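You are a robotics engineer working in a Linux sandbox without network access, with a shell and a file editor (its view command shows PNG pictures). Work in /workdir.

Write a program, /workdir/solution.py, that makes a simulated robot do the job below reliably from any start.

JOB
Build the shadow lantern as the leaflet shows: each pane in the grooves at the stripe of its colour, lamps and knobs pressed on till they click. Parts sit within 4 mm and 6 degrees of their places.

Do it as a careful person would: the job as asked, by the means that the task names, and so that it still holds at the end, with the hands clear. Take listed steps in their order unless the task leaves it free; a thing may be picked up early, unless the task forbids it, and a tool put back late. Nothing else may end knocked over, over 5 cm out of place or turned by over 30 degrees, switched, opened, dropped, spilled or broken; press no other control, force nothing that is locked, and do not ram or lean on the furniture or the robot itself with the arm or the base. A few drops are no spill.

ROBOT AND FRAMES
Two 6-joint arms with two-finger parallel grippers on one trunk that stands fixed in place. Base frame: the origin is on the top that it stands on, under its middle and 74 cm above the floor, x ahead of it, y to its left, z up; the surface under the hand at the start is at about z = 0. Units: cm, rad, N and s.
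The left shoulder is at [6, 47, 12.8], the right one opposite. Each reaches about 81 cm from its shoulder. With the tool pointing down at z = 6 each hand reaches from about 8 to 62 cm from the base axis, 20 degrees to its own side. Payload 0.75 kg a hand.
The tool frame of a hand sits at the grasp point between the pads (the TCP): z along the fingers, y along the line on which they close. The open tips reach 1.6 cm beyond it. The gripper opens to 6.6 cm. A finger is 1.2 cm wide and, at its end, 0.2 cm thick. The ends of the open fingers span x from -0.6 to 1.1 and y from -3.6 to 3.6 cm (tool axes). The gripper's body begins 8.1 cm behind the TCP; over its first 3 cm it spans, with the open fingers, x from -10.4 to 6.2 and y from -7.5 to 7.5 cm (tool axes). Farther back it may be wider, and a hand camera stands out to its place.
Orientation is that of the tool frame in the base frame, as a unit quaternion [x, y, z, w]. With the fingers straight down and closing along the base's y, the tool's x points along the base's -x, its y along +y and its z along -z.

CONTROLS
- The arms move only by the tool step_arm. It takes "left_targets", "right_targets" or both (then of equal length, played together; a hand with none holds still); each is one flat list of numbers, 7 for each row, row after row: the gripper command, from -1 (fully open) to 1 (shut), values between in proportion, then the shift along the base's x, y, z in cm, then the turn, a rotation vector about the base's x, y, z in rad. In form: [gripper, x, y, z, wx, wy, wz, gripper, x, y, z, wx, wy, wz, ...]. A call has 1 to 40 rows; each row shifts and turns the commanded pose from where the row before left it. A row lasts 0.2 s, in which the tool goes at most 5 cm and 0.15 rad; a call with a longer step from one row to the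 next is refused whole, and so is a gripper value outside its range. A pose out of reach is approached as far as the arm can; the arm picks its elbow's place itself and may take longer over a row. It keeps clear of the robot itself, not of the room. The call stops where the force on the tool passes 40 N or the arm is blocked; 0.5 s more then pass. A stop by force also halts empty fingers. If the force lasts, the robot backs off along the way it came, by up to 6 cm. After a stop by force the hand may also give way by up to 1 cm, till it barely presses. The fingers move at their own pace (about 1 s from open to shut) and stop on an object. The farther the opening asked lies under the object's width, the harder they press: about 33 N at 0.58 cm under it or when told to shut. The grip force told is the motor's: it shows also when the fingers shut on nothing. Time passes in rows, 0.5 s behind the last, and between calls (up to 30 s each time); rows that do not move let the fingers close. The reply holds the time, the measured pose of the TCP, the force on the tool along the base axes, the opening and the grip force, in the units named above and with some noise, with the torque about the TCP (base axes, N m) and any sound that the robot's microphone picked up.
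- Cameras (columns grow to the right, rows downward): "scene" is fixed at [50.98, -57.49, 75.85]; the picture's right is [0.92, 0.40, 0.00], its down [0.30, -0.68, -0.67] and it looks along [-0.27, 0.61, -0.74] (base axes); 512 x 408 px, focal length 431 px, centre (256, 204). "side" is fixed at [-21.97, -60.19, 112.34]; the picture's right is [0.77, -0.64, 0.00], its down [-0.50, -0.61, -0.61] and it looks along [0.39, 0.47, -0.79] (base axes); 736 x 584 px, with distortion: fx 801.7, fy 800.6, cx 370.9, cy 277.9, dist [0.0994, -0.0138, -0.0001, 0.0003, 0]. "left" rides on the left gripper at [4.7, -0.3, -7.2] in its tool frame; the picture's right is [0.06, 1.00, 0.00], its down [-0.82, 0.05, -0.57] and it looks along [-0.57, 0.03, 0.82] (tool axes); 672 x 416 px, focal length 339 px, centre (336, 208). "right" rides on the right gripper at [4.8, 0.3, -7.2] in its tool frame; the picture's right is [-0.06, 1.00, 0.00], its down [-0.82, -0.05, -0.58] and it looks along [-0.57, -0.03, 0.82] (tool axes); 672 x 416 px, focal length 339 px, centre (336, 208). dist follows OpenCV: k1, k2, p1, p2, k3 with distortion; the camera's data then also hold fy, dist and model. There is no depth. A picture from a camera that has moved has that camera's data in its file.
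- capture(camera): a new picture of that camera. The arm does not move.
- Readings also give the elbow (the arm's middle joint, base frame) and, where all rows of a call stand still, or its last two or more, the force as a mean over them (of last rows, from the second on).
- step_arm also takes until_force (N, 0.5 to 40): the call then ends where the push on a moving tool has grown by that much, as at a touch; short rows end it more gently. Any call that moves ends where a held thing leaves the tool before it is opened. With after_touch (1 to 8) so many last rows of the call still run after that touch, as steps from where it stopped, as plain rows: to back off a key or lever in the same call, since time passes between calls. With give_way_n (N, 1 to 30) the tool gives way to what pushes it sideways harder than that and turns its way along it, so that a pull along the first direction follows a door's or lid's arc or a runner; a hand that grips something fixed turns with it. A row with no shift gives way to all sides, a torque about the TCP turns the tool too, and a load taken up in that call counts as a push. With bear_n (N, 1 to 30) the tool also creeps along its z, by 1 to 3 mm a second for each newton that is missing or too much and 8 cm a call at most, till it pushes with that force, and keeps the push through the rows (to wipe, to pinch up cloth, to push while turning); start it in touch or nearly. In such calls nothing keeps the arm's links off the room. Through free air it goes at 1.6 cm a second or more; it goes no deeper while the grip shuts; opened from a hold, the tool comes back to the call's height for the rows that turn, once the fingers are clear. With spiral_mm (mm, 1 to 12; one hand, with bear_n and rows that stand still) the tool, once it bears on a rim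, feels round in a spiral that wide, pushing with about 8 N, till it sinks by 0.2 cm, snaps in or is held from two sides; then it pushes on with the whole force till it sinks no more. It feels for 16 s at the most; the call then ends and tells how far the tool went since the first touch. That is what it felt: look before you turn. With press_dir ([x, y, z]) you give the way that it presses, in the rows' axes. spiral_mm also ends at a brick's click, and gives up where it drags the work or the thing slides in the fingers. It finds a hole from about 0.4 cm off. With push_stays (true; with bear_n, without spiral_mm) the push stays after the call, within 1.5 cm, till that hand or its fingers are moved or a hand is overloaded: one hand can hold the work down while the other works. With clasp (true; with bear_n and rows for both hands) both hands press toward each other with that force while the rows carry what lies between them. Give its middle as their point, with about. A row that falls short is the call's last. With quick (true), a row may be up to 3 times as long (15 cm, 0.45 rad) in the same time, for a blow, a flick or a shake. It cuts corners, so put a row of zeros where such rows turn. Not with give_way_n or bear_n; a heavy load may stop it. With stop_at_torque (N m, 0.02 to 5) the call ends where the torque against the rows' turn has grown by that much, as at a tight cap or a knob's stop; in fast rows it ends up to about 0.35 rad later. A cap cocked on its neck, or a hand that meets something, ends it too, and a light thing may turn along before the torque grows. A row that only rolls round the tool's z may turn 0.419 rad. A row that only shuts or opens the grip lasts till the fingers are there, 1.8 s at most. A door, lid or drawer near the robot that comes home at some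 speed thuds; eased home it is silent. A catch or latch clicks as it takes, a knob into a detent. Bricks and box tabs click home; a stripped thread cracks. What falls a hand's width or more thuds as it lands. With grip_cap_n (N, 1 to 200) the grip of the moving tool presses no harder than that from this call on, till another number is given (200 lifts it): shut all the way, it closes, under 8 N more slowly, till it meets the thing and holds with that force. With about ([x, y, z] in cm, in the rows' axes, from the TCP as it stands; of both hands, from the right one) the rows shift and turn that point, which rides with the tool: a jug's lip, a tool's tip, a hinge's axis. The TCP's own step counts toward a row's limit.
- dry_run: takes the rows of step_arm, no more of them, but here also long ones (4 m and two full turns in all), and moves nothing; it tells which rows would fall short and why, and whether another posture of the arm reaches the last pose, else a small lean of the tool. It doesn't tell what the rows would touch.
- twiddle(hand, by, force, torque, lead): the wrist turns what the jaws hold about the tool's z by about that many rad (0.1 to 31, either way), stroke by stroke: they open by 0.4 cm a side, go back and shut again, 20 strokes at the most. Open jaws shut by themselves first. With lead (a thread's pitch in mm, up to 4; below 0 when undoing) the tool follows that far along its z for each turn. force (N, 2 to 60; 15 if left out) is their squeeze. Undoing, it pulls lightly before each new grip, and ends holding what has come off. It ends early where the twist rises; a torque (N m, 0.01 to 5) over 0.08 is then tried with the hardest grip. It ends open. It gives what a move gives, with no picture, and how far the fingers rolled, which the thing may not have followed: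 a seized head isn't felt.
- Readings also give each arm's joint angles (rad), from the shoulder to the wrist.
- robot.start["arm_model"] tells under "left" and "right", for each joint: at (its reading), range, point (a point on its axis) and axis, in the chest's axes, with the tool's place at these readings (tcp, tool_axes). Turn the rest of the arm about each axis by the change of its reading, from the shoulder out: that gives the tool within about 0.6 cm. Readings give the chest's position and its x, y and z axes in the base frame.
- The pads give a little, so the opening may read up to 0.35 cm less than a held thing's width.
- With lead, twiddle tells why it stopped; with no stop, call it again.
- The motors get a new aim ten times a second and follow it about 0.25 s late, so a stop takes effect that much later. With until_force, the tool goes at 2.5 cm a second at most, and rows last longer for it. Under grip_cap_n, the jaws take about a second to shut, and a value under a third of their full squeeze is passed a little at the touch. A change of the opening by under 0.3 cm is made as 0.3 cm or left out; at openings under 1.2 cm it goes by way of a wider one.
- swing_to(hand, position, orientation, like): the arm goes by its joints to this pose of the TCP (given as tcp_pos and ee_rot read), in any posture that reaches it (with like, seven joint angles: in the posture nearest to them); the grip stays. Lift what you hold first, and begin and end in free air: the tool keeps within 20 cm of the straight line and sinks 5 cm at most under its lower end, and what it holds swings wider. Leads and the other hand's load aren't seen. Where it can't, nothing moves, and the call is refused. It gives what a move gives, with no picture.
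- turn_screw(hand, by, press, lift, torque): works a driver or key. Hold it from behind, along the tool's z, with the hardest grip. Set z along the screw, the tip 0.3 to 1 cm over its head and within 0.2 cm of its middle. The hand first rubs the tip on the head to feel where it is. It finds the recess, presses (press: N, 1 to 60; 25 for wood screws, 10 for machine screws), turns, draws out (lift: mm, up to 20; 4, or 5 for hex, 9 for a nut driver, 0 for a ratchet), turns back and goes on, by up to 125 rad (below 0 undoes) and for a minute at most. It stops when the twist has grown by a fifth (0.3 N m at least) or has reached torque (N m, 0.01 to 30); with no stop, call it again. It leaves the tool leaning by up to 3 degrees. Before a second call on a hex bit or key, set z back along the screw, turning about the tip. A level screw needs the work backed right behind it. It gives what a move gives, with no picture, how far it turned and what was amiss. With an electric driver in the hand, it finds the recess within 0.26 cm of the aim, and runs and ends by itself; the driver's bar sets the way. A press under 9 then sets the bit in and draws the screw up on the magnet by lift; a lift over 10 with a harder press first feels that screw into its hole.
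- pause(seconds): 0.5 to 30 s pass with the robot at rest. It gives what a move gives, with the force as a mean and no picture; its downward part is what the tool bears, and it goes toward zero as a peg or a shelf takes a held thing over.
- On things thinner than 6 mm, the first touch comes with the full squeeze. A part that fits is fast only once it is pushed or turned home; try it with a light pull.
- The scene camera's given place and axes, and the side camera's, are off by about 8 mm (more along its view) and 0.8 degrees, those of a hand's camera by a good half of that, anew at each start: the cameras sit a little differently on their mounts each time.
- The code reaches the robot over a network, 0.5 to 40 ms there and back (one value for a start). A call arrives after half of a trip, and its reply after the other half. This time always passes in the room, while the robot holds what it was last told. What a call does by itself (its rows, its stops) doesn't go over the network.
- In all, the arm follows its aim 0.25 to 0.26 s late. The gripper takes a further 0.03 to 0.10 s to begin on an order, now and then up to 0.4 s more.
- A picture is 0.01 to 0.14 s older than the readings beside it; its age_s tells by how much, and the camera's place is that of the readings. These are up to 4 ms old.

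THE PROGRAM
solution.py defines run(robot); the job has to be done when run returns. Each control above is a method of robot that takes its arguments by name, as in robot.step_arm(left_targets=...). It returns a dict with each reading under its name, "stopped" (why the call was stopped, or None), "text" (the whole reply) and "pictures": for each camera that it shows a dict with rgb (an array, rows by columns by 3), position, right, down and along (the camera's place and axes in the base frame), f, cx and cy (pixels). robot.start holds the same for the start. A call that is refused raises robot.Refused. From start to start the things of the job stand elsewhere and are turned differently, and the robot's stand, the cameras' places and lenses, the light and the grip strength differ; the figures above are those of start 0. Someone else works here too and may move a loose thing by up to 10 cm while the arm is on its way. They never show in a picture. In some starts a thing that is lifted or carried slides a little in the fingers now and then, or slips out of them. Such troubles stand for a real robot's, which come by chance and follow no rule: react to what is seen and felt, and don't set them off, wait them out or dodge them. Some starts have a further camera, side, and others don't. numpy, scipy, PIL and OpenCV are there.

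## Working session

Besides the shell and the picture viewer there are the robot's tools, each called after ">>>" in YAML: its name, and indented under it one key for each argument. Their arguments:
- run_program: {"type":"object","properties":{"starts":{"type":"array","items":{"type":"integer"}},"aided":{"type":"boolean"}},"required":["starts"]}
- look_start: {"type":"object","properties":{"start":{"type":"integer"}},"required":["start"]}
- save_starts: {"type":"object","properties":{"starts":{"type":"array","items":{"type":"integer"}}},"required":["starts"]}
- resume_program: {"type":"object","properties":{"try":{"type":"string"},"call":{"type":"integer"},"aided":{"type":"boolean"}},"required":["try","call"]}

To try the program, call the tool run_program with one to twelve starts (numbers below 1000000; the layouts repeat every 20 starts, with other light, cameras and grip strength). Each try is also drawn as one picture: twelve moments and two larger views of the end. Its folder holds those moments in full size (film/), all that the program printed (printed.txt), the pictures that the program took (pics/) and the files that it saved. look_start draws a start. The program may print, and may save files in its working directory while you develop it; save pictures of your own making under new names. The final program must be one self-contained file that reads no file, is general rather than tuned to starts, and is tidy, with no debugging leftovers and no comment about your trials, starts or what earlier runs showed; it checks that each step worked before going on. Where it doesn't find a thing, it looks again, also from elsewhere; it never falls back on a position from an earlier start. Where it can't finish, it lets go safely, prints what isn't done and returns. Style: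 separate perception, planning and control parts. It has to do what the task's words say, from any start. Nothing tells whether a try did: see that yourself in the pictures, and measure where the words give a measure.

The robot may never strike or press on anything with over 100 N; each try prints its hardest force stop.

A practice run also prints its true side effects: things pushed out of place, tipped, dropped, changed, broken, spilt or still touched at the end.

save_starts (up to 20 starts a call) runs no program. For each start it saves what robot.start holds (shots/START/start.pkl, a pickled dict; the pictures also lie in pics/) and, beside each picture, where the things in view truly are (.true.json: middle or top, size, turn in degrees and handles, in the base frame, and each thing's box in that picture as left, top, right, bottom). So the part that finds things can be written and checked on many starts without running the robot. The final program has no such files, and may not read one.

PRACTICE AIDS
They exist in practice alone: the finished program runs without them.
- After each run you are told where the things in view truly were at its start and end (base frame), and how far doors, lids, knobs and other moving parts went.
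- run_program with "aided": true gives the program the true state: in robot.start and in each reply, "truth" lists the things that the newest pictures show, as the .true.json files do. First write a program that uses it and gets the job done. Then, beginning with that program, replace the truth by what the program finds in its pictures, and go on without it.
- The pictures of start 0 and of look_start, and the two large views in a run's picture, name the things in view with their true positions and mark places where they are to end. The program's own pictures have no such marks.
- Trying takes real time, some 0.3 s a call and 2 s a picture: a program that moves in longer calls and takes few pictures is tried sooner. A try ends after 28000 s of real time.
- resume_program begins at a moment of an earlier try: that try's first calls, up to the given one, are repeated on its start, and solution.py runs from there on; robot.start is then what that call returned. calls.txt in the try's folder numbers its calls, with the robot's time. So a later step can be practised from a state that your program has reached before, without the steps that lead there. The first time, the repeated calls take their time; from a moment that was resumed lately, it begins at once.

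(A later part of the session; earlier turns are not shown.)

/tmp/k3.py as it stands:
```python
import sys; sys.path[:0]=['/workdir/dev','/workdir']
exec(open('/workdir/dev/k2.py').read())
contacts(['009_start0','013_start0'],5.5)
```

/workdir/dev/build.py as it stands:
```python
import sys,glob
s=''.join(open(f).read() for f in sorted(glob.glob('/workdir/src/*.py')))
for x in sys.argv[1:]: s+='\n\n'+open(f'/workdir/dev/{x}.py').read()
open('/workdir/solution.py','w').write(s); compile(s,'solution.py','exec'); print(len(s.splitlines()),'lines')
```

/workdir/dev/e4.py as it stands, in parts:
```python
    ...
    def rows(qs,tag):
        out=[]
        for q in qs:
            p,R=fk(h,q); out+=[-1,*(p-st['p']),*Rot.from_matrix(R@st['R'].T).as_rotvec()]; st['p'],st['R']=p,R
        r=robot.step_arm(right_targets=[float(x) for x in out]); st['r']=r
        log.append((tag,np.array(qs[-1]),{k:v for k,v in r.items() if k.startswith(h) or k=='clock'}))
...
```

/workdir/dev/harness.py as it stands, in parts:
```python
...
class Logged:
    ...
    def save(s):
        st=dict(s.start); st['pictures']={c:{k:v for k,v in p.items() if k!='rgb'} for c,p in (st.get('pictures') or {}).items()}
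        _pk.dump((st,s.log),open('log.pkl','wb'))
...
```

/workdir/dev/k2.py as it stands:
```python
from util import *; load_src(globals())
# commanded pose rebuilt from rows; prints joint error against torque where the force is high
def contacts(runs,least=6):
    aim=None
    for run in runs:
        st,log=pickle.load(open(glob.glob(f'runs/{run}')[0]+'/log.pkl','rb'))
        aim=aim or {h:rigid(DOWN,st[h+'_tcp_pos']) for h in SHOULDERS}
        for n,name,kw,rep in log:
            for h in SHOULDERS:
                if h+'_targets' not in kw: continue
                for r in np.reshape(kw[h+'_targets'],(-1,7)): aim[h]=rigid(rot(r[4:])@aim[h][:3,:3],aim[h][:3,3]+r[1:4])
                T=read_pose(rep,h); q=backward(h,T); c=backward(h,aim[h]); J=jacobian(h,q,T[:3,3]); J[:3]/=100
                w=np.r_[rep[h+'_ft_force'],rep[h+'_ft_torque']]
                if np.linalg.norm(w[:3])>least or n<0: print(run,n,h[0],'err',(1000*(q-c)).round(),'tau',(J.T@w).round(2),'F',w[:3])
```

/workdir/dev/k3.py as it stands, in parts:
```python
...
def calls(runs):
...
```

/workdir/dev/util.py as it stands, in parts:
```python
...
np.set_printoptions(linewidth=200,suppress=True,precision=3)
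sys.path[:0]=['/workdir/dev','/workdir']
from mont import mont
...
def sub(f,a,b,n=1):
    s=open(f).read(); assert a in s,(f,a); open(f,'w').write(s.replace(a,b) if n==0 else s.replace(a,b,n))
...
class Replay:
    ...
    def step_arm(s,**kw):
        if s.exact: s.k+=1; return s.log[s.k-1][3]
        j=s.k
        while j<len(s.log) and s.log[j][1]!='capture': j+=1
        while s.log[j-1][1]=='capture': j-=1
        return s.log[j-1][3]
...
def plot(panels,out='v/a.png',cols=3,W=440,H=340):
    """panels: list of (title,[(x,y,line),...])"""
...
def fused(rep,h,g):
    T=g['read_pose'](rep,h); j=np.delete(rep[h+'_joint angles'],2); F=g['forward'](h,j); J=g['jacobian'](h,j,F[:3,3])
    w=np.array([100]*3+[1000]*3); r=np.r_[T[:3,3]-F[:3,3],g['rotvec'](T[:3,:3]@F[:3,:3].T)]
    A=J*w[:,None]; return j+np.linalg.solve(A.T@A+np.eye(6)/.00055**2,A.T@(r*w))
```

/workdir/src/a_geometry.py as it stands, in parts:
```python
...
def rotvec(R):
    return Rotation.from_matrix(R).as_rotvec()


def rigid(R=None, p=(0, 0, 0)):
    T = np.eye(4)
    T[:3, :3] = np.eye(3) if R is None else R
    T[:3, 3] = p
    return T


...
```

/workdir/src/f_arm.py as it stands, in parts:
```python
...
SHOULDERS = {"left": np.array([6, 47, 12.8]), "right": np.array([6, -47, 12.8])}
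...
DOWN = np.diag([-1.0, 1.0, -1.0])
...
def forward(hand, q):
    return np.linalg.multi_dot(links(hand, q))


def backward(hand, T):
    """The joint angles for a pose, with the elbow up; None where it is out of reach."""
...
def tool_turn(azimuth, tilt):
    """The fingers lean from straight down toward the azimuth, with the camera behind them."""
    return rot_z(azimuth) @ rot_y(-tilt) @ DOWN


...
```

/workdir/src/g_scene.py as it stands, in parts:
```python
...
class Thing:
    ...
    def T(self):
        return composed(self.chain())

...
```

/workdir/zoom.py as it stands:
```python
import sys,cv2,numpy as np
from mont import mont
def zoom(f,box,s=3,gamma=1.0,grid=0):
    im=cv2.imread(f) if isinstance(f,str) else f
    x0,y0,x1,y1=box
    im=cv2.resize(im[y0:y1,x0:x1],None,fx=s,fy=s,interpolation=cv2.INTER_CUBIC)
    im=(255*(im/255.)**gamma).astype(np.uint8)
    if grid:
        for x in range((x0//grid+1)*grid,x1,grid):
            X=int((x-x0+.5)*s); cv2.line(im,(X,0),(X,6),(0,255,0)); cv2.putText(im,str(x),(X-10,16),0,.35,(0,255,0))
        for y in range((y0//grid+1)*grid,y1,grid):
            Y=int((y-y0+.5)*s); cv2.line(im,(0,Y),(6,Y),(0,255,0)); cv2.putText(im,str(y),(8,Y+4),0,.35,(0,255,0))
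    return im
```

>>> run_program:
  starts: [0]
  aided: true

```text
start 0: the program ran to its end; ended at 136 s after 97 calls; force stops 0; side effects: none; picture: runs/015_start0/film.png
truly, at the start (base frame, cm): lantern base middle [31.1, -4.4, 1.9], turned 171.0 degrees; bamboo spindle middle [37.0, -34.5, 7.2], turned -90.0 degrees; picture drum middle [28.0, -34.5, 3.9], turned -90.0 degrees; vane wheel middle [19.0, -33.5, 1.7], turned -90.0 degrees; lantern post middle [39.5, 25.0, 8.2], turned -90.0 degrees; lantern post middle [39.5, 20.0, 8.2], turned -90.0 degrees; lantern post middle [39.5, 15.0, 8.2], turned -90.0 degrees; lantern post middle [39.5, 10.0, 8.2], turned -90.0 degrees; red lantern pane middle [24.9, -23.0, 6.1], turned -90.0 degrees; yellow lantern pane middle [29.9, -23.0, 6.1], turned -90.0 degrees; red lantern pane middle [34.9, -23.0, 6.1], turned -90.0 degrees; yellow lantern pane middle [39.9, -23.0, 6.1], turned -90.0 degrees; lantern top frame middle [24.5, 12.8, 1.6], turned -90.0 degrees; little lamp middle [18.0, -19.0, 1.8], turned -90.0 degrees; little lamp middle [18.0, -23.5, 1.8], turned -90.0 degrees; gold knob middle [18.5, 26.0, 1.7], turned -90.0 degrees
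truly, at the end (base frame, cm): lantern base middle [31.1, -4.4, 1.9], turned 171.0 degrees; bamboo spindle middle [37.0, -34.5, 7.2], turned -90.0 degrees; picture drum middle [28.0, -34.5, 3.9], turned -90.0 degrees; vane wheel middle [19.0, -33.5, 1.7], turned -90.0 degrees; lantern post middle [39.5, 25.0, 8.2], turned -90.0 degrees; lantern post middle [39.5, 20.0, 8.2], turned -90.0 degrees; lantern post middle [39.5, 15.0, 8.2], turned -90.0 degrees; lantern post middle [39.5, 10.0, 8.2], turned -90.0 degrees; red lantern pane middle [24.9, -23.0, 6.1], turned -90.0 degrees; yellow lantern pane middle [29.9, -23.0, 6.1], turned -90.0 degrees; red lantern pane middle [34.9, -23.0, 6.1], turned -90.0 degrees; yellow lantern pane middle [39.9, -23.0, 6.1], turned -90.0 degrees; lantern top frame middle [24.5, 12.8, 1.6], turned -90.0 degrees; little lamp middle [18.0, -19.0, 1.8], turned -90.0 degrees; little lamp middle [18.0, -23.5, 1.8], turned -90.0 degrees; gold knob middle [18.5, 26.0, 1.7], turned -90.0 degrees
```

```bash
cd /workdir; cat > dev/k4.py <<'E'
from k3 import *
run=sys.argv[1]; tags=pickle.load(open(f'runs/{run}/tags.pkl','rb')); C=list(calls([run]))
P=[]
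for h in SHOULDERS:
    c=[x for x in C if x[2]==h]; home=c[0][4][-1]
    cmd=np.array([1000*(x[4][-1]-home) for x in c]); q=np.array([1000*(x[5]-home) for x in c]); t=np.array(tags)
    P+=[(f'{h} q{k}',[(cmd[t=='stair',k],q[t=='stair',k],1)]) for k in range(6)]
    for tag in ('fast','ease','degauss'):
        e=(q-cmd)[t==tag]; print(h,tag,'mean',e.mean(0).round(1),'sd',e.std(0).round(2))
    for i in range(len(t)):
        if t[i].startswith('pulse'): print(h,t[i],(q[i]-q[i-1]).round(1),q[i].round(1))
plot(P,cols=3,H=250)
E
python3 dev/k4.py 015_start0
```

```text
left fast mean [1390.8 -980.6  860.4 -192.2  839.4  402.7] sd [5.99 3.93 3.41 2.91 3.42 5.11]
left ease mean [1392.9 -982.9  864.4 -191.3  842.   403.9] sd [7.14 4.56 3.35 3.14 5.34 6.24]
left degauss mean [1393.  -967.7  859.7 -195.6  849.6  409.4] sd [6.64 3.89 5.7  3.34 4.   3.46]
left pulse6 [-2.3  4.9 -5.9 -0.1  3.4 -2.5] [1396.2 -961.2  860.1 -192.8  856.8  408.8]
left pulse6 [-0.3 -4.   2.3 -2.2 -6.2  2. ] [1395.9 -965.2  862.4 -195.   850.6  410.7]
left pulse6 [ 2.4 -3.5  3.5  2.3  3.3  0.7] [1398.3 -968.6  865.9 -192.7  853.9  411.4]
left pulse6 [ 0.4  0.1 -0.  -0.2  0.7  1.7] [1398.7 -968.5  865.9 -192.9  854.6  413.1]
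left pulse9 [-5.9  5.4 -4.5 -1.9 -5.7 -5. ] [1392.9 -963.2  861.3 -194.7  848.9  408.1]
left pulse9 [ 0.   1.  -1.4 -1.3 -0.7  0.6] [1392.9 -962.2  859.9 -196.1  848.1  408.7]
left pulse9 [ 3.5 -8.3 10.2  4.8 -2.6  1.5] [1396.4 -970.5  870.1 -191.2  845.5  410.1]
left pulse9 [ 2.4  3.9 -2.3 -1.5  5.6  3.4] [1398.8 -966.6  867.8 -192.7  851.1  413.5]
left pulse12 [ -5.7   0.8 -10.8  -2.2   1.6  -5.3] [1393.1 -965.8  856.9 -195.   852.7  408.3]
left pulse12 [ 3.7  2.3 -1.2 -2.5  0.7  3.2] [1396.8 -963.4  855.7 -197.5  853.4  411.5]
left pulse12 [  0.4 -10.2  13.6   8.5  -3.5  -4.8] [1397.2 -973.6  869.3 -189.   849.9  406.6]
left pulse12 [ 0.8 -1.6  1.9  1.5 -0.6  0.2] [1398.  -975.3  871.2 -187.4  849.3  406.9]
left pulse15 [ -7.8  17.2 -14.1  -8.9  -0.8   0.6] [1390.1 -958.1  857.1 -196.3  848.5  407.5]
left pulse15 [ 2.7 -3.6  1.   1.8  5.6 -1.2] [1392.8 -961.6  858.  -194.5  854.1  406.3]
left pulse15 [ 12.3 -22.2  14.    3.4  -7.1   8.1] [1405.1 -983.9  872.  -191.1  847.   414.4]
left pulse15 [-3.2  5.  -1.3  0.2  1.1 -2.6] [1401.9 -978.8  870.7 -190.9  848.1  411.7]
left pulse18 [-12.4  20.5 -15.7  -4.8   2.7  -6.8] [1389.5 -958.3  855.  -195.7  850.8  405. ]
left pulse18 [-4.9  4.  -6.1  1.5  6.2 -3.5] [1384.6 -954.3  849.  -194.2  857.   401.4]
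left pulse18 [ 18.5 -26.1  14.7  -0.4  -5.3  12.2] [1403.1 -980.5  863.6 -194.6  851.7  413.6]
left pulse18 [ 3.8 -4.4  5.2  1.  -4.   3.2] [1406.9 -984.9  868.9 -193.6  847.7  416.8]
left pulse22 [-23.8  35.  -17.6  -0.9   7.1 -17.6] [1383.2 -949.9  851.2 -194.5  854.8  399.2]
left pulse22 [ 3.1 -3.1  4.4  0.5 -1.   3.6] [1386.3 -953.   855.6 -194.   853.8  402.8]
left pulse22 [ 25.7 -31.5  14.5  -0.4  -2.6  16.5] [1412.  -984.5  870.1 -194.4  851.2  419.3]
left pulse22 [-14.7  -0.9  -4.2   2.7  -7.7  -9.9] [1397.3 -985.4  865.9 -191.7  843.5  409.4]
right fast mean [ -4.1  -3.6  -3.    3.2  23.  -12.4] sd [1.9  4.01 4.87 2.87 3.29 2.8 ]
right ease mean [-3.1 -4.1 -1.6 -0.  19.4 -9.6] sd [0.81 1.04 1.64 1.43 1.93 1.46]
right degauss mean [ -0.4   7.  -10.8   4.1  22.1 -10. ] sd [1.72 1.65 2.26 1.08 2.75 1.8 ]
right pulse6 [ 5.4 -0.1 -1.8  1.7 10.5  5.1] [ 1.8  5.9 -9.   7.1 25.3 -9.1]
right pulse6 [-1.2  0.2 -1.   0.2  0.6 -0.3] [  0.6   6.2 -10.    7.3  25.9  -9.3]
right pulse6 [-5.  -0.  -0.2 -2.2 -1.1 -4.9] [ -4.4   6.1 -10.2   5.1  24.7 -14.2]
right pulse6 [ 6.4 -0.3  0.2 -4.  -3.6  7. ] [ 2.   5.8 -9.9  1.2 21.2 -7.3]
right pulse9 [-1.8  0.6 -0.9  6.4  2.9 -3.7] [  0.2   6.4 -10.9   7.6  24.1 -10.9]
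right pulse9 [ 1.7 -0.2  0.  -4.3  0.2  2.1] [  1.9   6.2 -10.9   3.3  24.3  -8.8]
right pulse9 [-6.4 -0.4 -0.1  0.2  0.3 -7.4] [ -4.5   5.8 -10.9   3.5  24.6 -16.2]
right pulse9 [-0.  -0.4  0.1  1.7 -0.6 -0.2] [ -4.5   5.4 -10.8   5.2  24.  -16.4]
right pulse12 [ 4.5  6.2 -6.6  3.3  0.6  5.2] [ -0.   11.6 -17.5   8.5  24.6 -11.2]
right pulse12 [ 0.9 -0.2  1.8  3.7  1.2  1.6] [  0.8  11.3 -15.6  12.2  25.8  -9.6]
right pulse12 [-4.8 -8.2 11.3 -8.6 -8.  -6.2] [ -4.    3.1  -4.3   3.6  17.8 -15.8]
right pulse12 [ 3.7 -0.5 -0.2 -3.5 -0.1  2.8] [ -0.3   2.7  -4.5   0.   17.6 -13. ]
right pulse15 [  0.3   8.1 -12.6  12.3  12.1   0.1] [  0.   10.7 -17.1  12.3  29.7 -12.9]
right pulse15 [ 0.6  1.6 -0.3 -1.7 -1.9  1.9] [  0.6  12.3 -17.5  10.7  27.8 -11.1]
right pulse15 [ -4.   -9.8  16.1  -7.2 -12.2  -3. ] [ -3.4   2.5  -1.4   3.5  15.7 -14. ]
right pulse15 [ 2.4 -0.7  0.8 -3.4  0.4  0.5] [ -1.    1.8  -0.5   0.1  16.1 -13.6]
right pulse18 [  0.8  11.6 -17.1  12.4  11.2   2.6] [ -0.2  13.4 -17.6  12.5  27.3 -11. ]
right pulse18 [ 2.   1.4 -1.3 -4.2  2.1  4. ] [  1.8  14.9 -19.    8.3  29.4  -6.9]
right pulse18 [ -3.7 -18.7  21.1  -8.1 -12.2  -7.2] [ -1.8  -3.8   2.2   0.2  17.2 -14.1]
right pulse18 [ 3.1  0.4 -4.8 -0.4  1.7  3. ] [  1.3  -3.4  -2.6  -0.2  18.9 -11.1]
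right pulse22 [  0.3  19.2 -17.9   8.6  13.3   4.1] [  1.6  15.8 -20.6   8.4  32.2  -7. ]
right pulse22 [ 0.7 -0.2  1.6  2.1 -7.1  1.1] [  2.3  15.6 -18.9  10.6  25.   -5.8]
right pulse22 [ -7.6 -21.1  24.4  -5.6 -11.7  -8.4] [ -5.3  -5.5   5.5   4.9  13.3 -14.2]
right pulse22 [ 2.4 -2.4  0.1 -4.7  2.3 -0.2] [ -3.   -7.9   5.6   0.2  15.7 -14.4]
```

View /workdir/v/a.png

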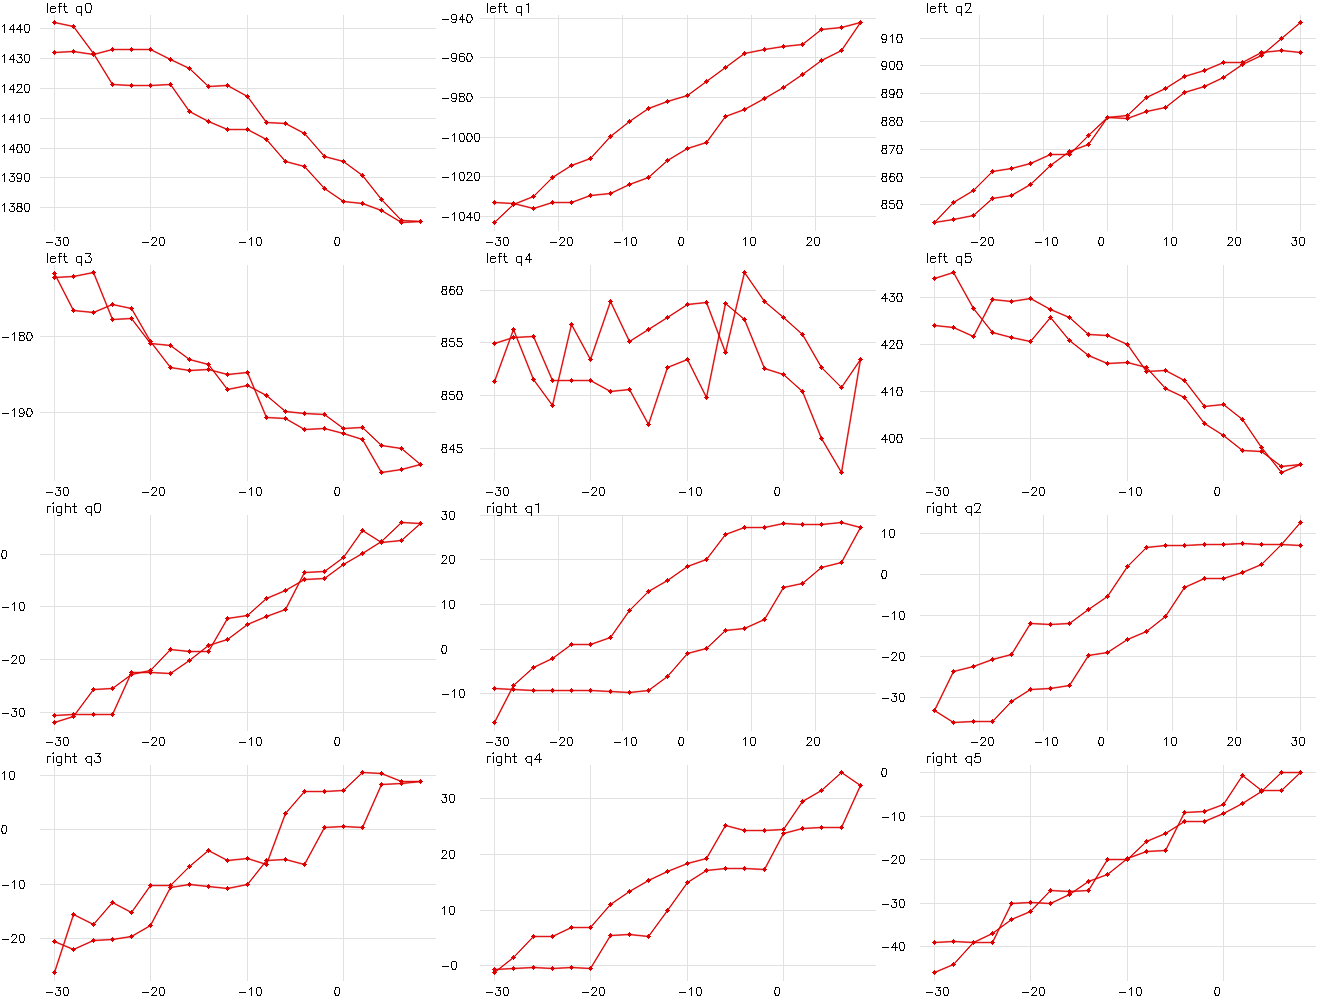

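```bash
cd /workdir; head -5 runs/015_start0/calls.txt | cut -c1-400; python3 - <<'E'
import pickle
st,log=pickle.load(open('/workdir/runs/015_start0/log.pkl','rb'))
print(log[0][3]['text'])
E
cat > dev/x_id2.py <<'E'
def run(robot):
    robot=Logged(robot); so=_sys.stdout; _sys.stdout=open('out.txt','w',buffering=1)
    def call(rows,**kw):
        r=[float(x) for row in rows for x in (-1,*row,0,0,0,0,0,0)[:7]]
        return robot.step_arm(right_targets=r,**kw)
    call([(0,-.5,0)]*8)
    def test(name,rows,n=10,**kw):
        P=[]
        for k in range(n):
            rep=call(rows(k) if callable(rows) else rows,**kw); P.append(np.r_[10*np.array(rep['right_tcp_pos']),rep['clock']])
        P=np.array(P); print(name,'mean',P[:,:3].mean(0).round(1),'sd',P[:,:3].std(0).round(2),'dt',np.diff(P[:,3]).mean().round(2)); print((P[:,:3]-P[:,:3].mean(0)).T.round(1))
    Z=(0,0,0)
    test('zero',[Z])
    test('zero x5',[Z]*5,6)
    test('tiny step',lambda k:[(0.001*(-1)**k,0,0)])
    test('small step',lambda k:[(0.02*(-1)**k,0,0)])
    test('tiny there and back',[(0.001,0,0),(-0.001,0,0)])
    test('2mm there and back',[(0.2,0,0),(-0.2,0,0)])
    test('2mm there and back, rest',[(0.2,0,0),(-0.2,0,0),Z,Z,Z])
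    test('1cm there and back',[(1,0,0),Z,(-.5,0,0),(-.5,0,0)])
    test('roll',[(0,0,0,0,0,.02),(0,0,0,0,0,-.02)])
    test('until',[(0.2,0,0),(-0.2,0,0)],until_force=20)
    _sys.stdout=so; robot.save()
E
python3 dev/build.py harness x_id2
```

```text
1 4.8 s step_arm
2 5.9 s step_arm
3 6.6 s step_arm
4 7.4 s step_arm
5 8.1 s step_arm
clock: 4.8
left_tcp_pos: [27.23, 10.98, 23.43]
left_ee_rot: [0.466, 0.853, -0.112, 0.206]
left_ft_force: [2.8, -3.2, 1.3]
left_ft_torque: [0.12, 0.02, 0.0]
left_finger_gap: 6.6
left_finger_force: 0.0
left_joint angles: [1.047, -0.105, 0.0, 1.742, -0.026, 1.031, 0.054]
left_elbow: [7.41, 44.59, 43.3]
right_tcp_pos: [27.09, -10.97, 23.71]
right_ee_rot: [-0.467, 0.853, 0.111, 0.206]
right_ft_force: [1.9, 4.1, 1.5]
right_ft_torque: [-0.13, 0.05, -0.03]
right_finger_gap: 6.6
right_finger_force: 0.1
right_joint angles: [1.054, -0.106, 0.0, 1.737, -0.031, 1.042, 0.059]
right_elbow: [7.41, -44.62, 43.28]
left joints allow a turn about the tool's z of: [2.967, -2.967]
right joints allow a turn about the tool's z of: [2.967, -2.967]
chest position: [-0.01, -0.0, 12.78]
chest axes: [[1.0, 0.0, 0.0], [0.0, 1.0, 0.0], [0.0, 0.0, 1.0]]
1657 lines
```

>>> run_program:
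  starts: [0]
  aided: true

```text
start 0: the program ran to its end; ended at 100 s after 97 calls; force stops 0; side effects: none; picture: runs/016_start0/film.png
truly, at the start (base frame, cm): lantern base middle [31.1, -4.4, 1.9], turned 171.0 degrees; bamboo spindle middle [37.0, -34.5, 7.2], turned -90.0 degrees; picture drum middle [28.0, -34.5, 3.9], turned -90.0 degrees; vane wheel middle [19.0, -33.5, 1.7], turned -90.0 degrees; lantern post middle [39.5, 25.0, 8.2], turned -90.0 degrees; lantern post middle [39.5, 20.0, 8.2], turned -90.0 degrees; lantern post middle [39.5, 15.0, 8.2], turned -90.0 degrees; lantern post middle [39.5, 10.0, 8.2], turned -90.0 degrees; red lantern pane middle [24.9, -23.0, 6.1], turned -90.0 degrees; yellow lantern pane middle [29.9, -23.0, 6.1], turned -90.0 degrees; red lantern pane middle [34.9, -23.0, 6.1], turned -90.0 degrees; yellow lantern pane middle [39.9, -23.0, 6.1], turned -90.0 degrees; lantern top frame middle [24.5, 12.8, 1.6], turned -90.0 degrees; little lamp middle [18.0, -19.0, 1.8], turned -90.0 degrees; little lamp middle [18.0, -23.5, 1.8], turned -90.0 degrees; gold knob middle [18.5, 26.0, 1.7], turned -90.0 degrees
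truly, at the end (base frame, cm): lantern base middle [31.1, -4.4, 1.9], turned 171.0 degrees; bamboo spindle middle [37.0, -34.5, 7.2], turned -90.0 degrees; picture drum middle [28.0, -34.5, 3.9], turned -90.0 degrees; vane wheel middle [19.0, -33.5, 1.7], turned -90.0 degrees; lantern post middle [39.5, 25.0, 8.2], turned -90.0 degrees; lantern post middle [39.5, 20.0, 8.2], turned -90.0 degrees; lantern post middle [39.5, 15.0, 8.2], turned -90.0 degrees; lantern post middle [39.5, 10.0, 8.2], turned -90.0 degrees; red lantern pane middle [24.9, -23.0, 6.1], turned -90.0 degrees; yellow lantern pane middle [29.9, -23.0, 6.1], turned -90.0 degrees; red lantern pane middle [34.9, -23.0, 6.1], turned -90.0 degrees; yellow lantern pane middle [39.9, -23.0, 6.1], turned -90.0 degrees; lantern top frame middle [24.5, 12.8, 1.6], turned -90.0 degrees; little lamp middle [18.0, -19.0, 1.8], turned -90.0 degrees; little lamp middle [18.0, -23.5, 1.8], turned -90.0 degrees; gold knob middle [18.5, 26.0, 1.7], turned -90.0 degrees
```

```bash
cd /workdir; cat runs/016_start0/out.txt
```

```text
zero mean [ 280.  -107.2  243.2] sd [0.15 0.22 0.17] dt 0.73
[[ 0.1  0.1  0.1  0.1  0.1  0.1 -0.2 -0.2 -0.2 -0.2]
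 [ 0.4  0.3  0.2  0.2  0.  -0.  -0.2 -0.2 -0.2 -0.3]
 [-0.2 -0.2 -0.1 -0.1 -0.1 -0.   0.1  0.2  0.2  0.3]]
zero x5 mean [ 279.7 -107.9  243.7] sd [0.04 0.22 0.13] dt 1.52
[[ 0.1 -0.  -0.  -0.  -0.  -0. ]
 [ 0.3  0.2  0.1 -0.1 -0.2 -0.3]
 [-0.2 -0.1 -0.  -0.   0.1  0.2]]
tiny step mean [ 279.7 -108.4  244.2] sd [0.04 0.1  0.12] dt 0.73
[[ 0.   0.   0.   0.  -0.1 -0.1  0.   0.   0.   0. ]
 [ 0.1  0.1  0.   0.   0.  -0.1 -0.1 -0.1 -0.2 -0.2]
 [-0.2 -0.2 -0.1 -0.1  0.   0.   0.   0.1  0.1  0.2]]
small step mean [ 279.8 -108.7  244.9] sd [0.05 0.16 0.37] dt 0.74
[[-0.1 -0.1 -0.1 -0.1  0.   0.   0.   0.   0.   0. ]
 [ 0.2  0.1  0.1  0.1  0.1 -0.1 -0.2 -0.2 -0.2 -0.2]
 [-0.5 -0.4 -0.4 -0.3 -0.2  0.2  0.3  0.4  0.4  0.5]]
tiny there and back mean [ 279.6 -108.7  245.6] sd [0.1  0.13 0.16] dt 0.93
[[ 0.2  0.2 -0.1 -0.1 -0.  -0.  -0.  -0.  -0.  -0. ]
 [-0.2 -0.2  0.2  0.1  0.1  0.1  0.1  0.1 -0.  -0. ]
 [-0.1 -0.  -0.2 -0.1 -0.1 -0.   0.1  0.2  0.2  0.3]]
2mm there and back mean [ 280.7 -109.6  246.3] sd [0.4  0.35 0.18] dt 0.94
[[-0.8 -0.8  0.2  0.2  0.2  0.2  0.2  0.2  0.2  0.1]
 [ 0.7  0.7 -0.  -0.1 -0.1 -0.2 -0.2 -0.2 -0.2 -0.3]
 [-0.2 -0.2 -0.1 -0.1 -0.  -0.   0.1  0.2  0.3  0.3]]
2mm there and back, rest mean [ 280.7 -110.   246.7] sd [0.19 0.09 0.17] dt 1.53
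[[ 0.1  0.1 -0.  -0.  -0.2 -0.1 -0.1 -0.2  0.5  0.1]
 [ 0.1  0.   0.   0.   0.  -0.1 -0.1  0.  -0.2  0.1]
 [-0.2 -0.2 -0.2 -0.1  0.1  0.1  0.2  0.2  0.2  0.2]]
1cm there and back mean [ 282.2 -109.   245.6] sd [0.42 0.24 0.91] dt 1.33
[[-1.   0.3 -0.3 -0.2 -0.   0.1  0.6  0.4  0.1  0.2]
 [ 0.2 -0.3 -0.2  0.1 -0.  -0.2 -0.1 -0.   0.1  0.6]
 [ 0.8  0.5 -0.8 -1.6  0.  -1.   1.7 -0.3  0.1  0.4]]
roll mean [ 281.6 -108.8  243.8] sd [0.27 0.24 0.39] dt 0.94
[[ 0.4  0.3  0.2  0.2  0.1 -0.1 -0.2 -0.3 -0.3 -0.4]
 [ 0.3  0.2  0.2  0.1  0.1 -0.1 -0.2 -0.3 -0.3 -0.4]
 [ 0.3  0.3  0.3  0.4  0.5 -0.5 -0.5 -0.4 -0.4 -0.2]]
until mean [ 281.2 -109.4  244.1] sd [0.07 0.16 0.32] dt 0.93
[[ 0.  -0.1  0.1  0.1  0.   0.   0.   0.  -0.1 -0.1]
 [ 0.2  0.1  0.1  0.1  0.   0.  -0.1 -0.1 -0.3 -0.3]
 [-0.4 -0.3 -0.3 -0.2 -0.1 -0.   0.1  0.2  0.5  0.6]]
```

```bash
cd /workdir; python3 - <<'E'
import sys; sys.path[:0]=['/workdir/dev']
from util import sub
sub('dev/util.py',"j=np.delete(rep[h+'_joint angles'],2); F=","j=np.delete(rep[h+'_joint angles'],2)*((-1,1,1,-1,1,-1) if h=='left' else 1); F=")
E
python3 dev/k4.py 015_start0 | head -27
cat > dev/x_id.py <<'E'
def run(robot):
    robot=Logged(robot); H=list(SHOULDERS)
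    aim={h:rigid(DOWN,robot.start[h+'_tcp_pos']) for h in H}; tags=[]
    def play(cs,tag):
        kw={}
        for h in H:
            rows=[]
            for c in cs:
                b=forward(h,c[h] if isinstance(c,dict) else home[h]+c*1e-3); a=aim[h]
                rows+=[-1,*(b[:3,3]-a[:3,3]),*rotvec(b[:3,:3]@a[:3,:3].T)]; aim[h]=b
            kw[h+'_targets']=[float(x) for x in rows]
        robot.step_arm(**kw); tags.append(tag)
    home={h:backward(h,rigid(tool_turn(-s*1.0,0.5),(27,s*11,24))) for h,s in (('left',1),('right',-1))}
    q0={h:backward(h,aim[h]) for h in H}
    play([{h:q0[h]+(home[h]-q0[h])*k/20 for h in H} for k in range(1,21)],'go')
    e=np.eye(6)
    for j,lo,st,n in ((0,-10,.6,28),(4,-14,1.2,22),(2,-14,1.3,22)):
        play([e[j]*(lo-12)]*2+[e[j]*lo],'go')
        for k in range(n): play([e[j]*(lo+k*st)],'stair%d'%j)
    for k in range(8): play([-14*e[0]]*2+[0*e[0]],'jump0')
    for k in range(8): play([-14*e[0]]*2+[s*e[0] for s in range(-12,1,2)],'ramp0')
    for k in range(8): play([-14*e[0]]*2+[s*e[0] for s in (-8,-5,-3,-2,-1,-.6,-.3,0)],'ease0')
    for k in range(8): play([-40*e[5]]*2+[0*e[0]],'roll')
    robot.save(); _pk.dump(tags,open('tags.pkl','wb'))
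E
python3 dev/build.py harness x_id
cat > dev/k5.py <<'E'
from k3 import *
run=sys.argv[1]; tags=pickle.load(open(f'runs/{run}/tags.pkl','rb')); C=list(calls([run]))
P=[]; t=np.array(tags)
for h in SHOULDERS:
    c=[x for x in C if x[2]==h]; home=c[0][4][-1]
    cmd=np.array([1000*(x[4][-1]-home) for x in c]); q=np.array([1000*(x[5]-home) for x in c])
    for tag in dict.fromkeys(tags):
        m=t==tag
        if tag.startswith('stair'): j=int(tag[-1]); P.append((f'{h} {tag}',[(cmd[m,j],q[m,k]-q[m,k][0],1) for k in range(6)]))
        elif tag!='go': e=(q-cmd)[m]; print(h,tag,'mean',e.mean(0).round(1),'sd',e.std(0).round(2),e[:,0].round(1))
plot(P,cols=3,H=340)
E
```

```text
left fast mean [ 1.4 -3.1  5.8 -6.8  8.3  8.7] sd [2.59 2.44 2.54 2.88 2.02 3.71]
left ease mean [-1.1 -3.1  6.1 -7.7  8.1  6.9] sd [1.98 1.05 1.6  3.47 2.22 3.86]
left degauss mean [-1.8  6.7 -1.8 -1.7 14.2  0.8] sd [2.32 1.76 2.33 2.52 2.48 2.92]
left pulse6 [ 2.2  0.3 -2.2  0.7  6.3  4. ] [-1.8 12.8 -6.4 -1.2 19.1  4.1]
left pulse6 [-0.3 -1.   1.3  3.2 -6.8 -3.8] [-2.1 11.9 -5.   2.  12.3  0.3]
left pulse6 [-1.7 -0.3  0.4 -5.5 -0.  -1.2] [-3.8 11.6 -4.6 -3.5 12.3 -0.9]
left pulse6 [-0.3 -0.1  0.1 -0.3  0.2 -1.7] [-4.2 11.5 -4.5 -3.9 12.5 -2.6]
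left pulse9 [ 4.2  0.3  0.2  3.6 -0.1  4.7] [ 0.1 11.7 -4.3 -0.3 12.4  2. ]
left pulse9 [-0.5  0.1 -0.4  3.8  0.2  0. ] [-0.5 11.8 -4.7  3.5 12.6  2.1]
left pulse9 [-2.5 -2.3  5.4 -7.2 -5.6 -2. ] [-2.9  9.5  0.7 -3.7  7.   0.1]
left pulse9 [-1.2  0.1 -0.6  2.   5.7 -2.9] [-4.1  9.7  0.1 -1.6 12.6 -2.9]
left pulse12 [ 4.3  0.4 -6.6  0.4  3.   5. ] [ 0.2 10.  -6.5 -1.2 15.6  2.2]
left pulse12 [-1.8  1.8 -1.6  7.1  0.5 -3.2] [-1.6 11.9 -8.1  5.9 16.2 -1. ]
left pulse12 [ -1.9  -4.1   8.1 -13.2  -5.6   7. ] [-3.5  7.7 -0.  -7.3 10.6  6. ]
left pulse12 [-0.  -2.4  4.2 -3.4  0.4  0.1] [ -3.5   5.3   4.2 -10.7  10.9   6.1]
left pulse15 [ 4.3  6.3 -8.8 14.2  4.8 -1.5] [ 0.8 11.6 -4.5  3.5 15.7  4.5]
left pulse15 [-1.2  0.5 -2.1 -4.1  1.6  1.5] [-0.5 12.2 -6.6 -0.7 17.3  6.1]
left pulse15 [ -6.7 -10.5  12.5  -2.4 -10.6  -8.7] [-7.2  1.7  5.9 -3.   6.7 -2.6]
left pulse15 [ 1.9 -0.5  1.1 -2.5  3.5  2.7] [-5.3  1.2  6.9 -5.5 10.2  0. ]
left pulse18 [  7.   10.8 -13.4   7.3   7.4   7.2] [ 1.7 12.  -6.4  1.8 17.5  7.2]
left pulse18 [ 2.4  3.3 -6.2 -5.1  5.4  4.4] [  4.2  15.3 -12.6  -3.3  22.9  11.6]
left pulse18 [ -9.8 -14.7  14.5   1.4 -10.5 -14.7] [-5.7  0.5  1.9 -1.8 12.4 -3. ]
left pulse18 [-2.3 -0.1  2.4  1.5 -5.2 -3.8] [-7.9  0.5  4.3 -0.4  7.2 -6.8]
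left pulse22 [ 13.2  18.2 -18.3  -1.2  13.5  19.5] [  5.2  18.7 -13.9  -1.6  20.6  12.7]
left pulse22 [-2.8 -1.4  4.  -0.5 -1.9 -3.7] [ 2.5 17.2 -9.9 -2.1 18.7  9. ]
left pulse22 [-13.4 -15.5  14.5   5.4  -9.7 -17.1] [-10.9   1.7   4.6   3.4   9.   -8.1]
left pulse22 [  8.4  -3.8   0.9 -10.7  -2.3   8.4] [-2.6 -2.1  5.4 -7.3  6.7  0.2]
1658 lines
```

>>> run_program:
  starts: [0]
  aided: true

```text
start 0: the program ran to its end; ended at 119 s after 108 calls; force stops 0; side effects: none; picture: runs/017_start0/film.png
truly, at the start (base frame, cm): lantern base middle [31.1, -4.4, 1.9], turned 171.0 degrees; bamboo spindle middle [37.0, -34.5, 7.2], turned -90.0 degrees; picture drum middle [28.0, -34.5, 3.9], turned -90.0 degrees; vane wheel middle [19.0, -33.5, 1.7], turned -90.0 degrees; lantern post middle [39.5, 25.0, 8.2], turned -90.0 degrees; lantern post middle [39.5, 20.0, 8.2], turned -90.0 degrees; lantern post middle [39.5, 15.0, 8.2], turned -90.0 degrees; lantern post middle [39.5, 10.0, 8.2], turned -90.0 degrees; red lantern pane middle [24.9, -23.0, 6.1], turned -90.0 degrees; yellow lantern pane middle [29.9, -23.0, 6.1], turned -90.0 degrees; red lantern pane middle [34.9, -23.0, 6.1], turned -90.0 degrees; yellow lantern pane middle [39.9, -23.0, 6.1], turned -90.0 degrees; lantern top frame middle [24.5, 12.8, 1.6], turned -90.0 degrees; little lamp middle [18.0, -19.0, 1.8], turned -90.0 degrees; little lamp middle [18.0, -23.5, 1.8], turned -90.0 degrees; gold knob middle [18.5, 26.0, 1.7], turned -90.0 degrees
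truly, at the end (base frame, cm): lantern base middle [31.1, -4.4, 1.9], turned 171.0 degrees; bamboo spindle middle [37.0, -34.5, 7.2], turned -90.0 degrees; picture drum middle [28.0, -34.5, 3.9], turned -90.0 degrees; vane wheel middle [19.0, -33.5, 1.7], turned -90.0 degrees; lantern post middle [39.5, 25.0, 8.2], turned -90.0 degrees; lantern post middle [39.5, 20.0, 8.2], turned -90.0 degrees; lantern post middle [39.5, 15.0, 8.2], turned -90.0 degrees; lantern post middle [39.5, 10.0, 8.2], turned -90.0 degrees; red lantern pane middle [24.9, -23.0, 6.1], turned -90.0 degrees; yellow lantern pane middle [29.9, -23.0, 6.1], turned -90.0 degrees; red lantern pane middle [34.9, -23.0, 6.1], turned -90.0 degrees; yellow lantern pane middle [39.9, -23.0, 6.1], turned -90.0 degrees; lantern top frame middle [24.5, 12.8, 1.6], turned -90.0 degrees; little lamp middle [18.0, -19.0, 1.8], turned -90.0 degrees; little lamp middle [18.0, -23.5, 1.8], turned -90.0 degrees; gold knob middle [18.5, 26.0, 1.7], turned -90.0 degrees
```

```bash
cd /workdir; python3 dev/k5.py 017_start0
```

```text
left jump0 mean [-0.9  7.5 -4.1 -7.4 13.4 12.4] sd [2.81 0.41 0.4  2.86 0.49 3.73] [-2.3  2.5 -0.3  2.7  1.6 -5.4 -3.7 -2.2]
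left ramp0 mean [-3.5  6.6 -5.6 -6.1 13.4 12.8] sd [1.76 0.27 0.86 3.72 1.48 3.87] [-5.2 -5.2 -1.  -0.6 -2.9 -3.3 -4.5 -5.2]
left ease0 mean [-5.2  6.8 -6.8 -6.6 12.4 12.4] sd [1.39 0.25 0.45 3.   1.99 2.37] [-5.2 -3.7 -7.2 -6.1 -5.8 -5.2 -2.4 -5.9]
left roll mean [-4.   6.5 -6.8 -4.5 12.8  5.6] sd [1.1  0.06 0.12 1.98 1.26 3.59] [-5.9 -5.8 -3.7 -3.6 -3.4 -3.1 -3.2 -3.1]
right jump0 mean [ -8.4   3.9  -7.2   8.3  25.4 -13. ] sd [1.84 0.29 1.86 1.83 1.4  2.23] [ -8.3  -6.9 -12.1  -8.8  -6.5  -6.4 -10.4  -8.1]
right ramp0 mean [-10.3   3.1 -11.1   6.3  27.2 -10.9] sd [2.05 0.34 0.76 3.77 2.8  2.31] [-10.8 -10.6  -7.1 -14.7  -8.6 -10.8  -9.7  -9.9]
right ease0 mean [-12.3   1.1  -8.1   7.8  24.8 -12.8] sd [1.37 0.36 0.99 2.36 3.97 1.53] [-10.4 -13.4 -10.1 -14.1 -11.5 -13.5 -12.5 -12.5]
right roll mean [-10.5   0.1  -9.    8.5  26.2 -18.5] sd [0.69 0.34 0.34 1.   1.51 4.98] [-12.3 -10.1  -9.9 -10.1 -10.4 -10.5 -10.4 -10.3]
```

View /workdir/v/a.png

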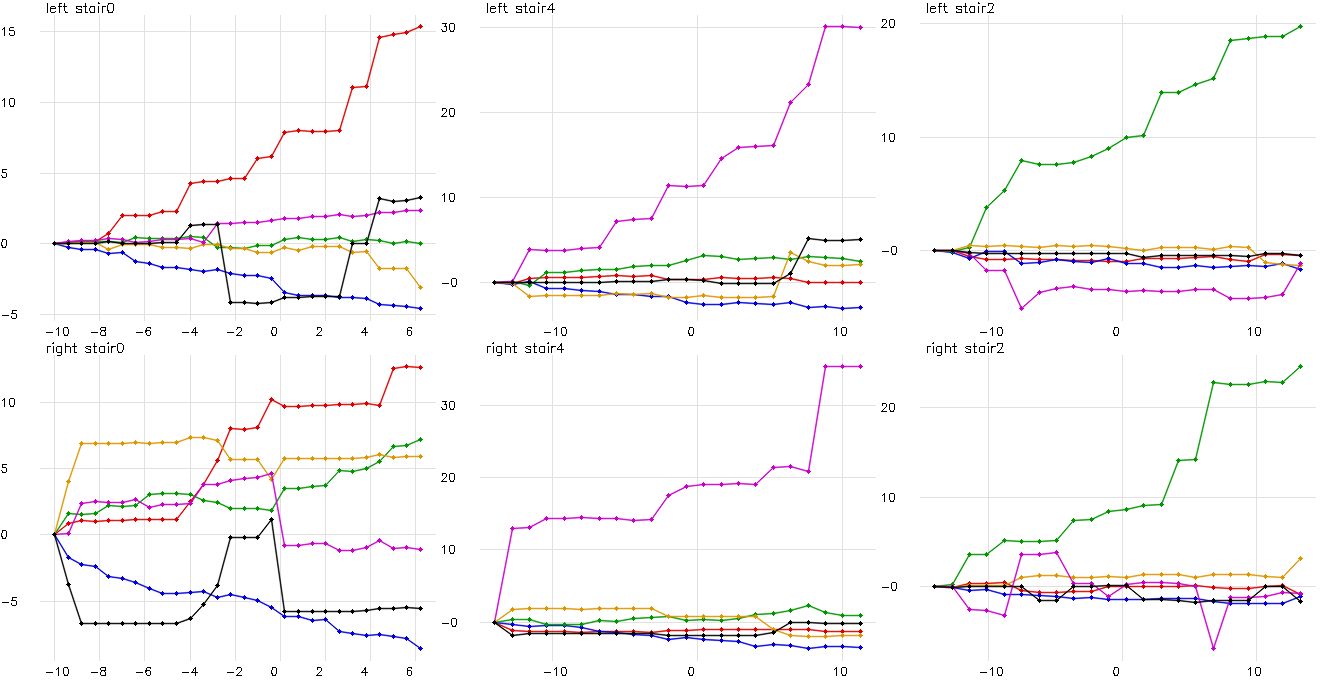

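```bash
cd /workdir; cat > /tmp/k7.py <<'E'
import sys; sys.path[:0]=['/workdir/dev','/workdir']
from k3 import *
P=[]
for run in ('016_start0','017_start0','015_start0'):
    C=[c for c in calls([run]) if c[2]=='right']
    n=[c[1] for c in C]; E=np.array([1000*(c[5]-c[4][-1]) for c in C])
    P.append((run+' q0 q3 q5',[(n,E[:,k],1) for k in (0,3,5)])); P.append((run+' q1 q2 q4',[(n,E[:,k],1) for k in (1,2,4)]))
plot(P,cols=2,W=660,H=330)
E
python3 /tmp/k7.py
```

```text
(no output)
```

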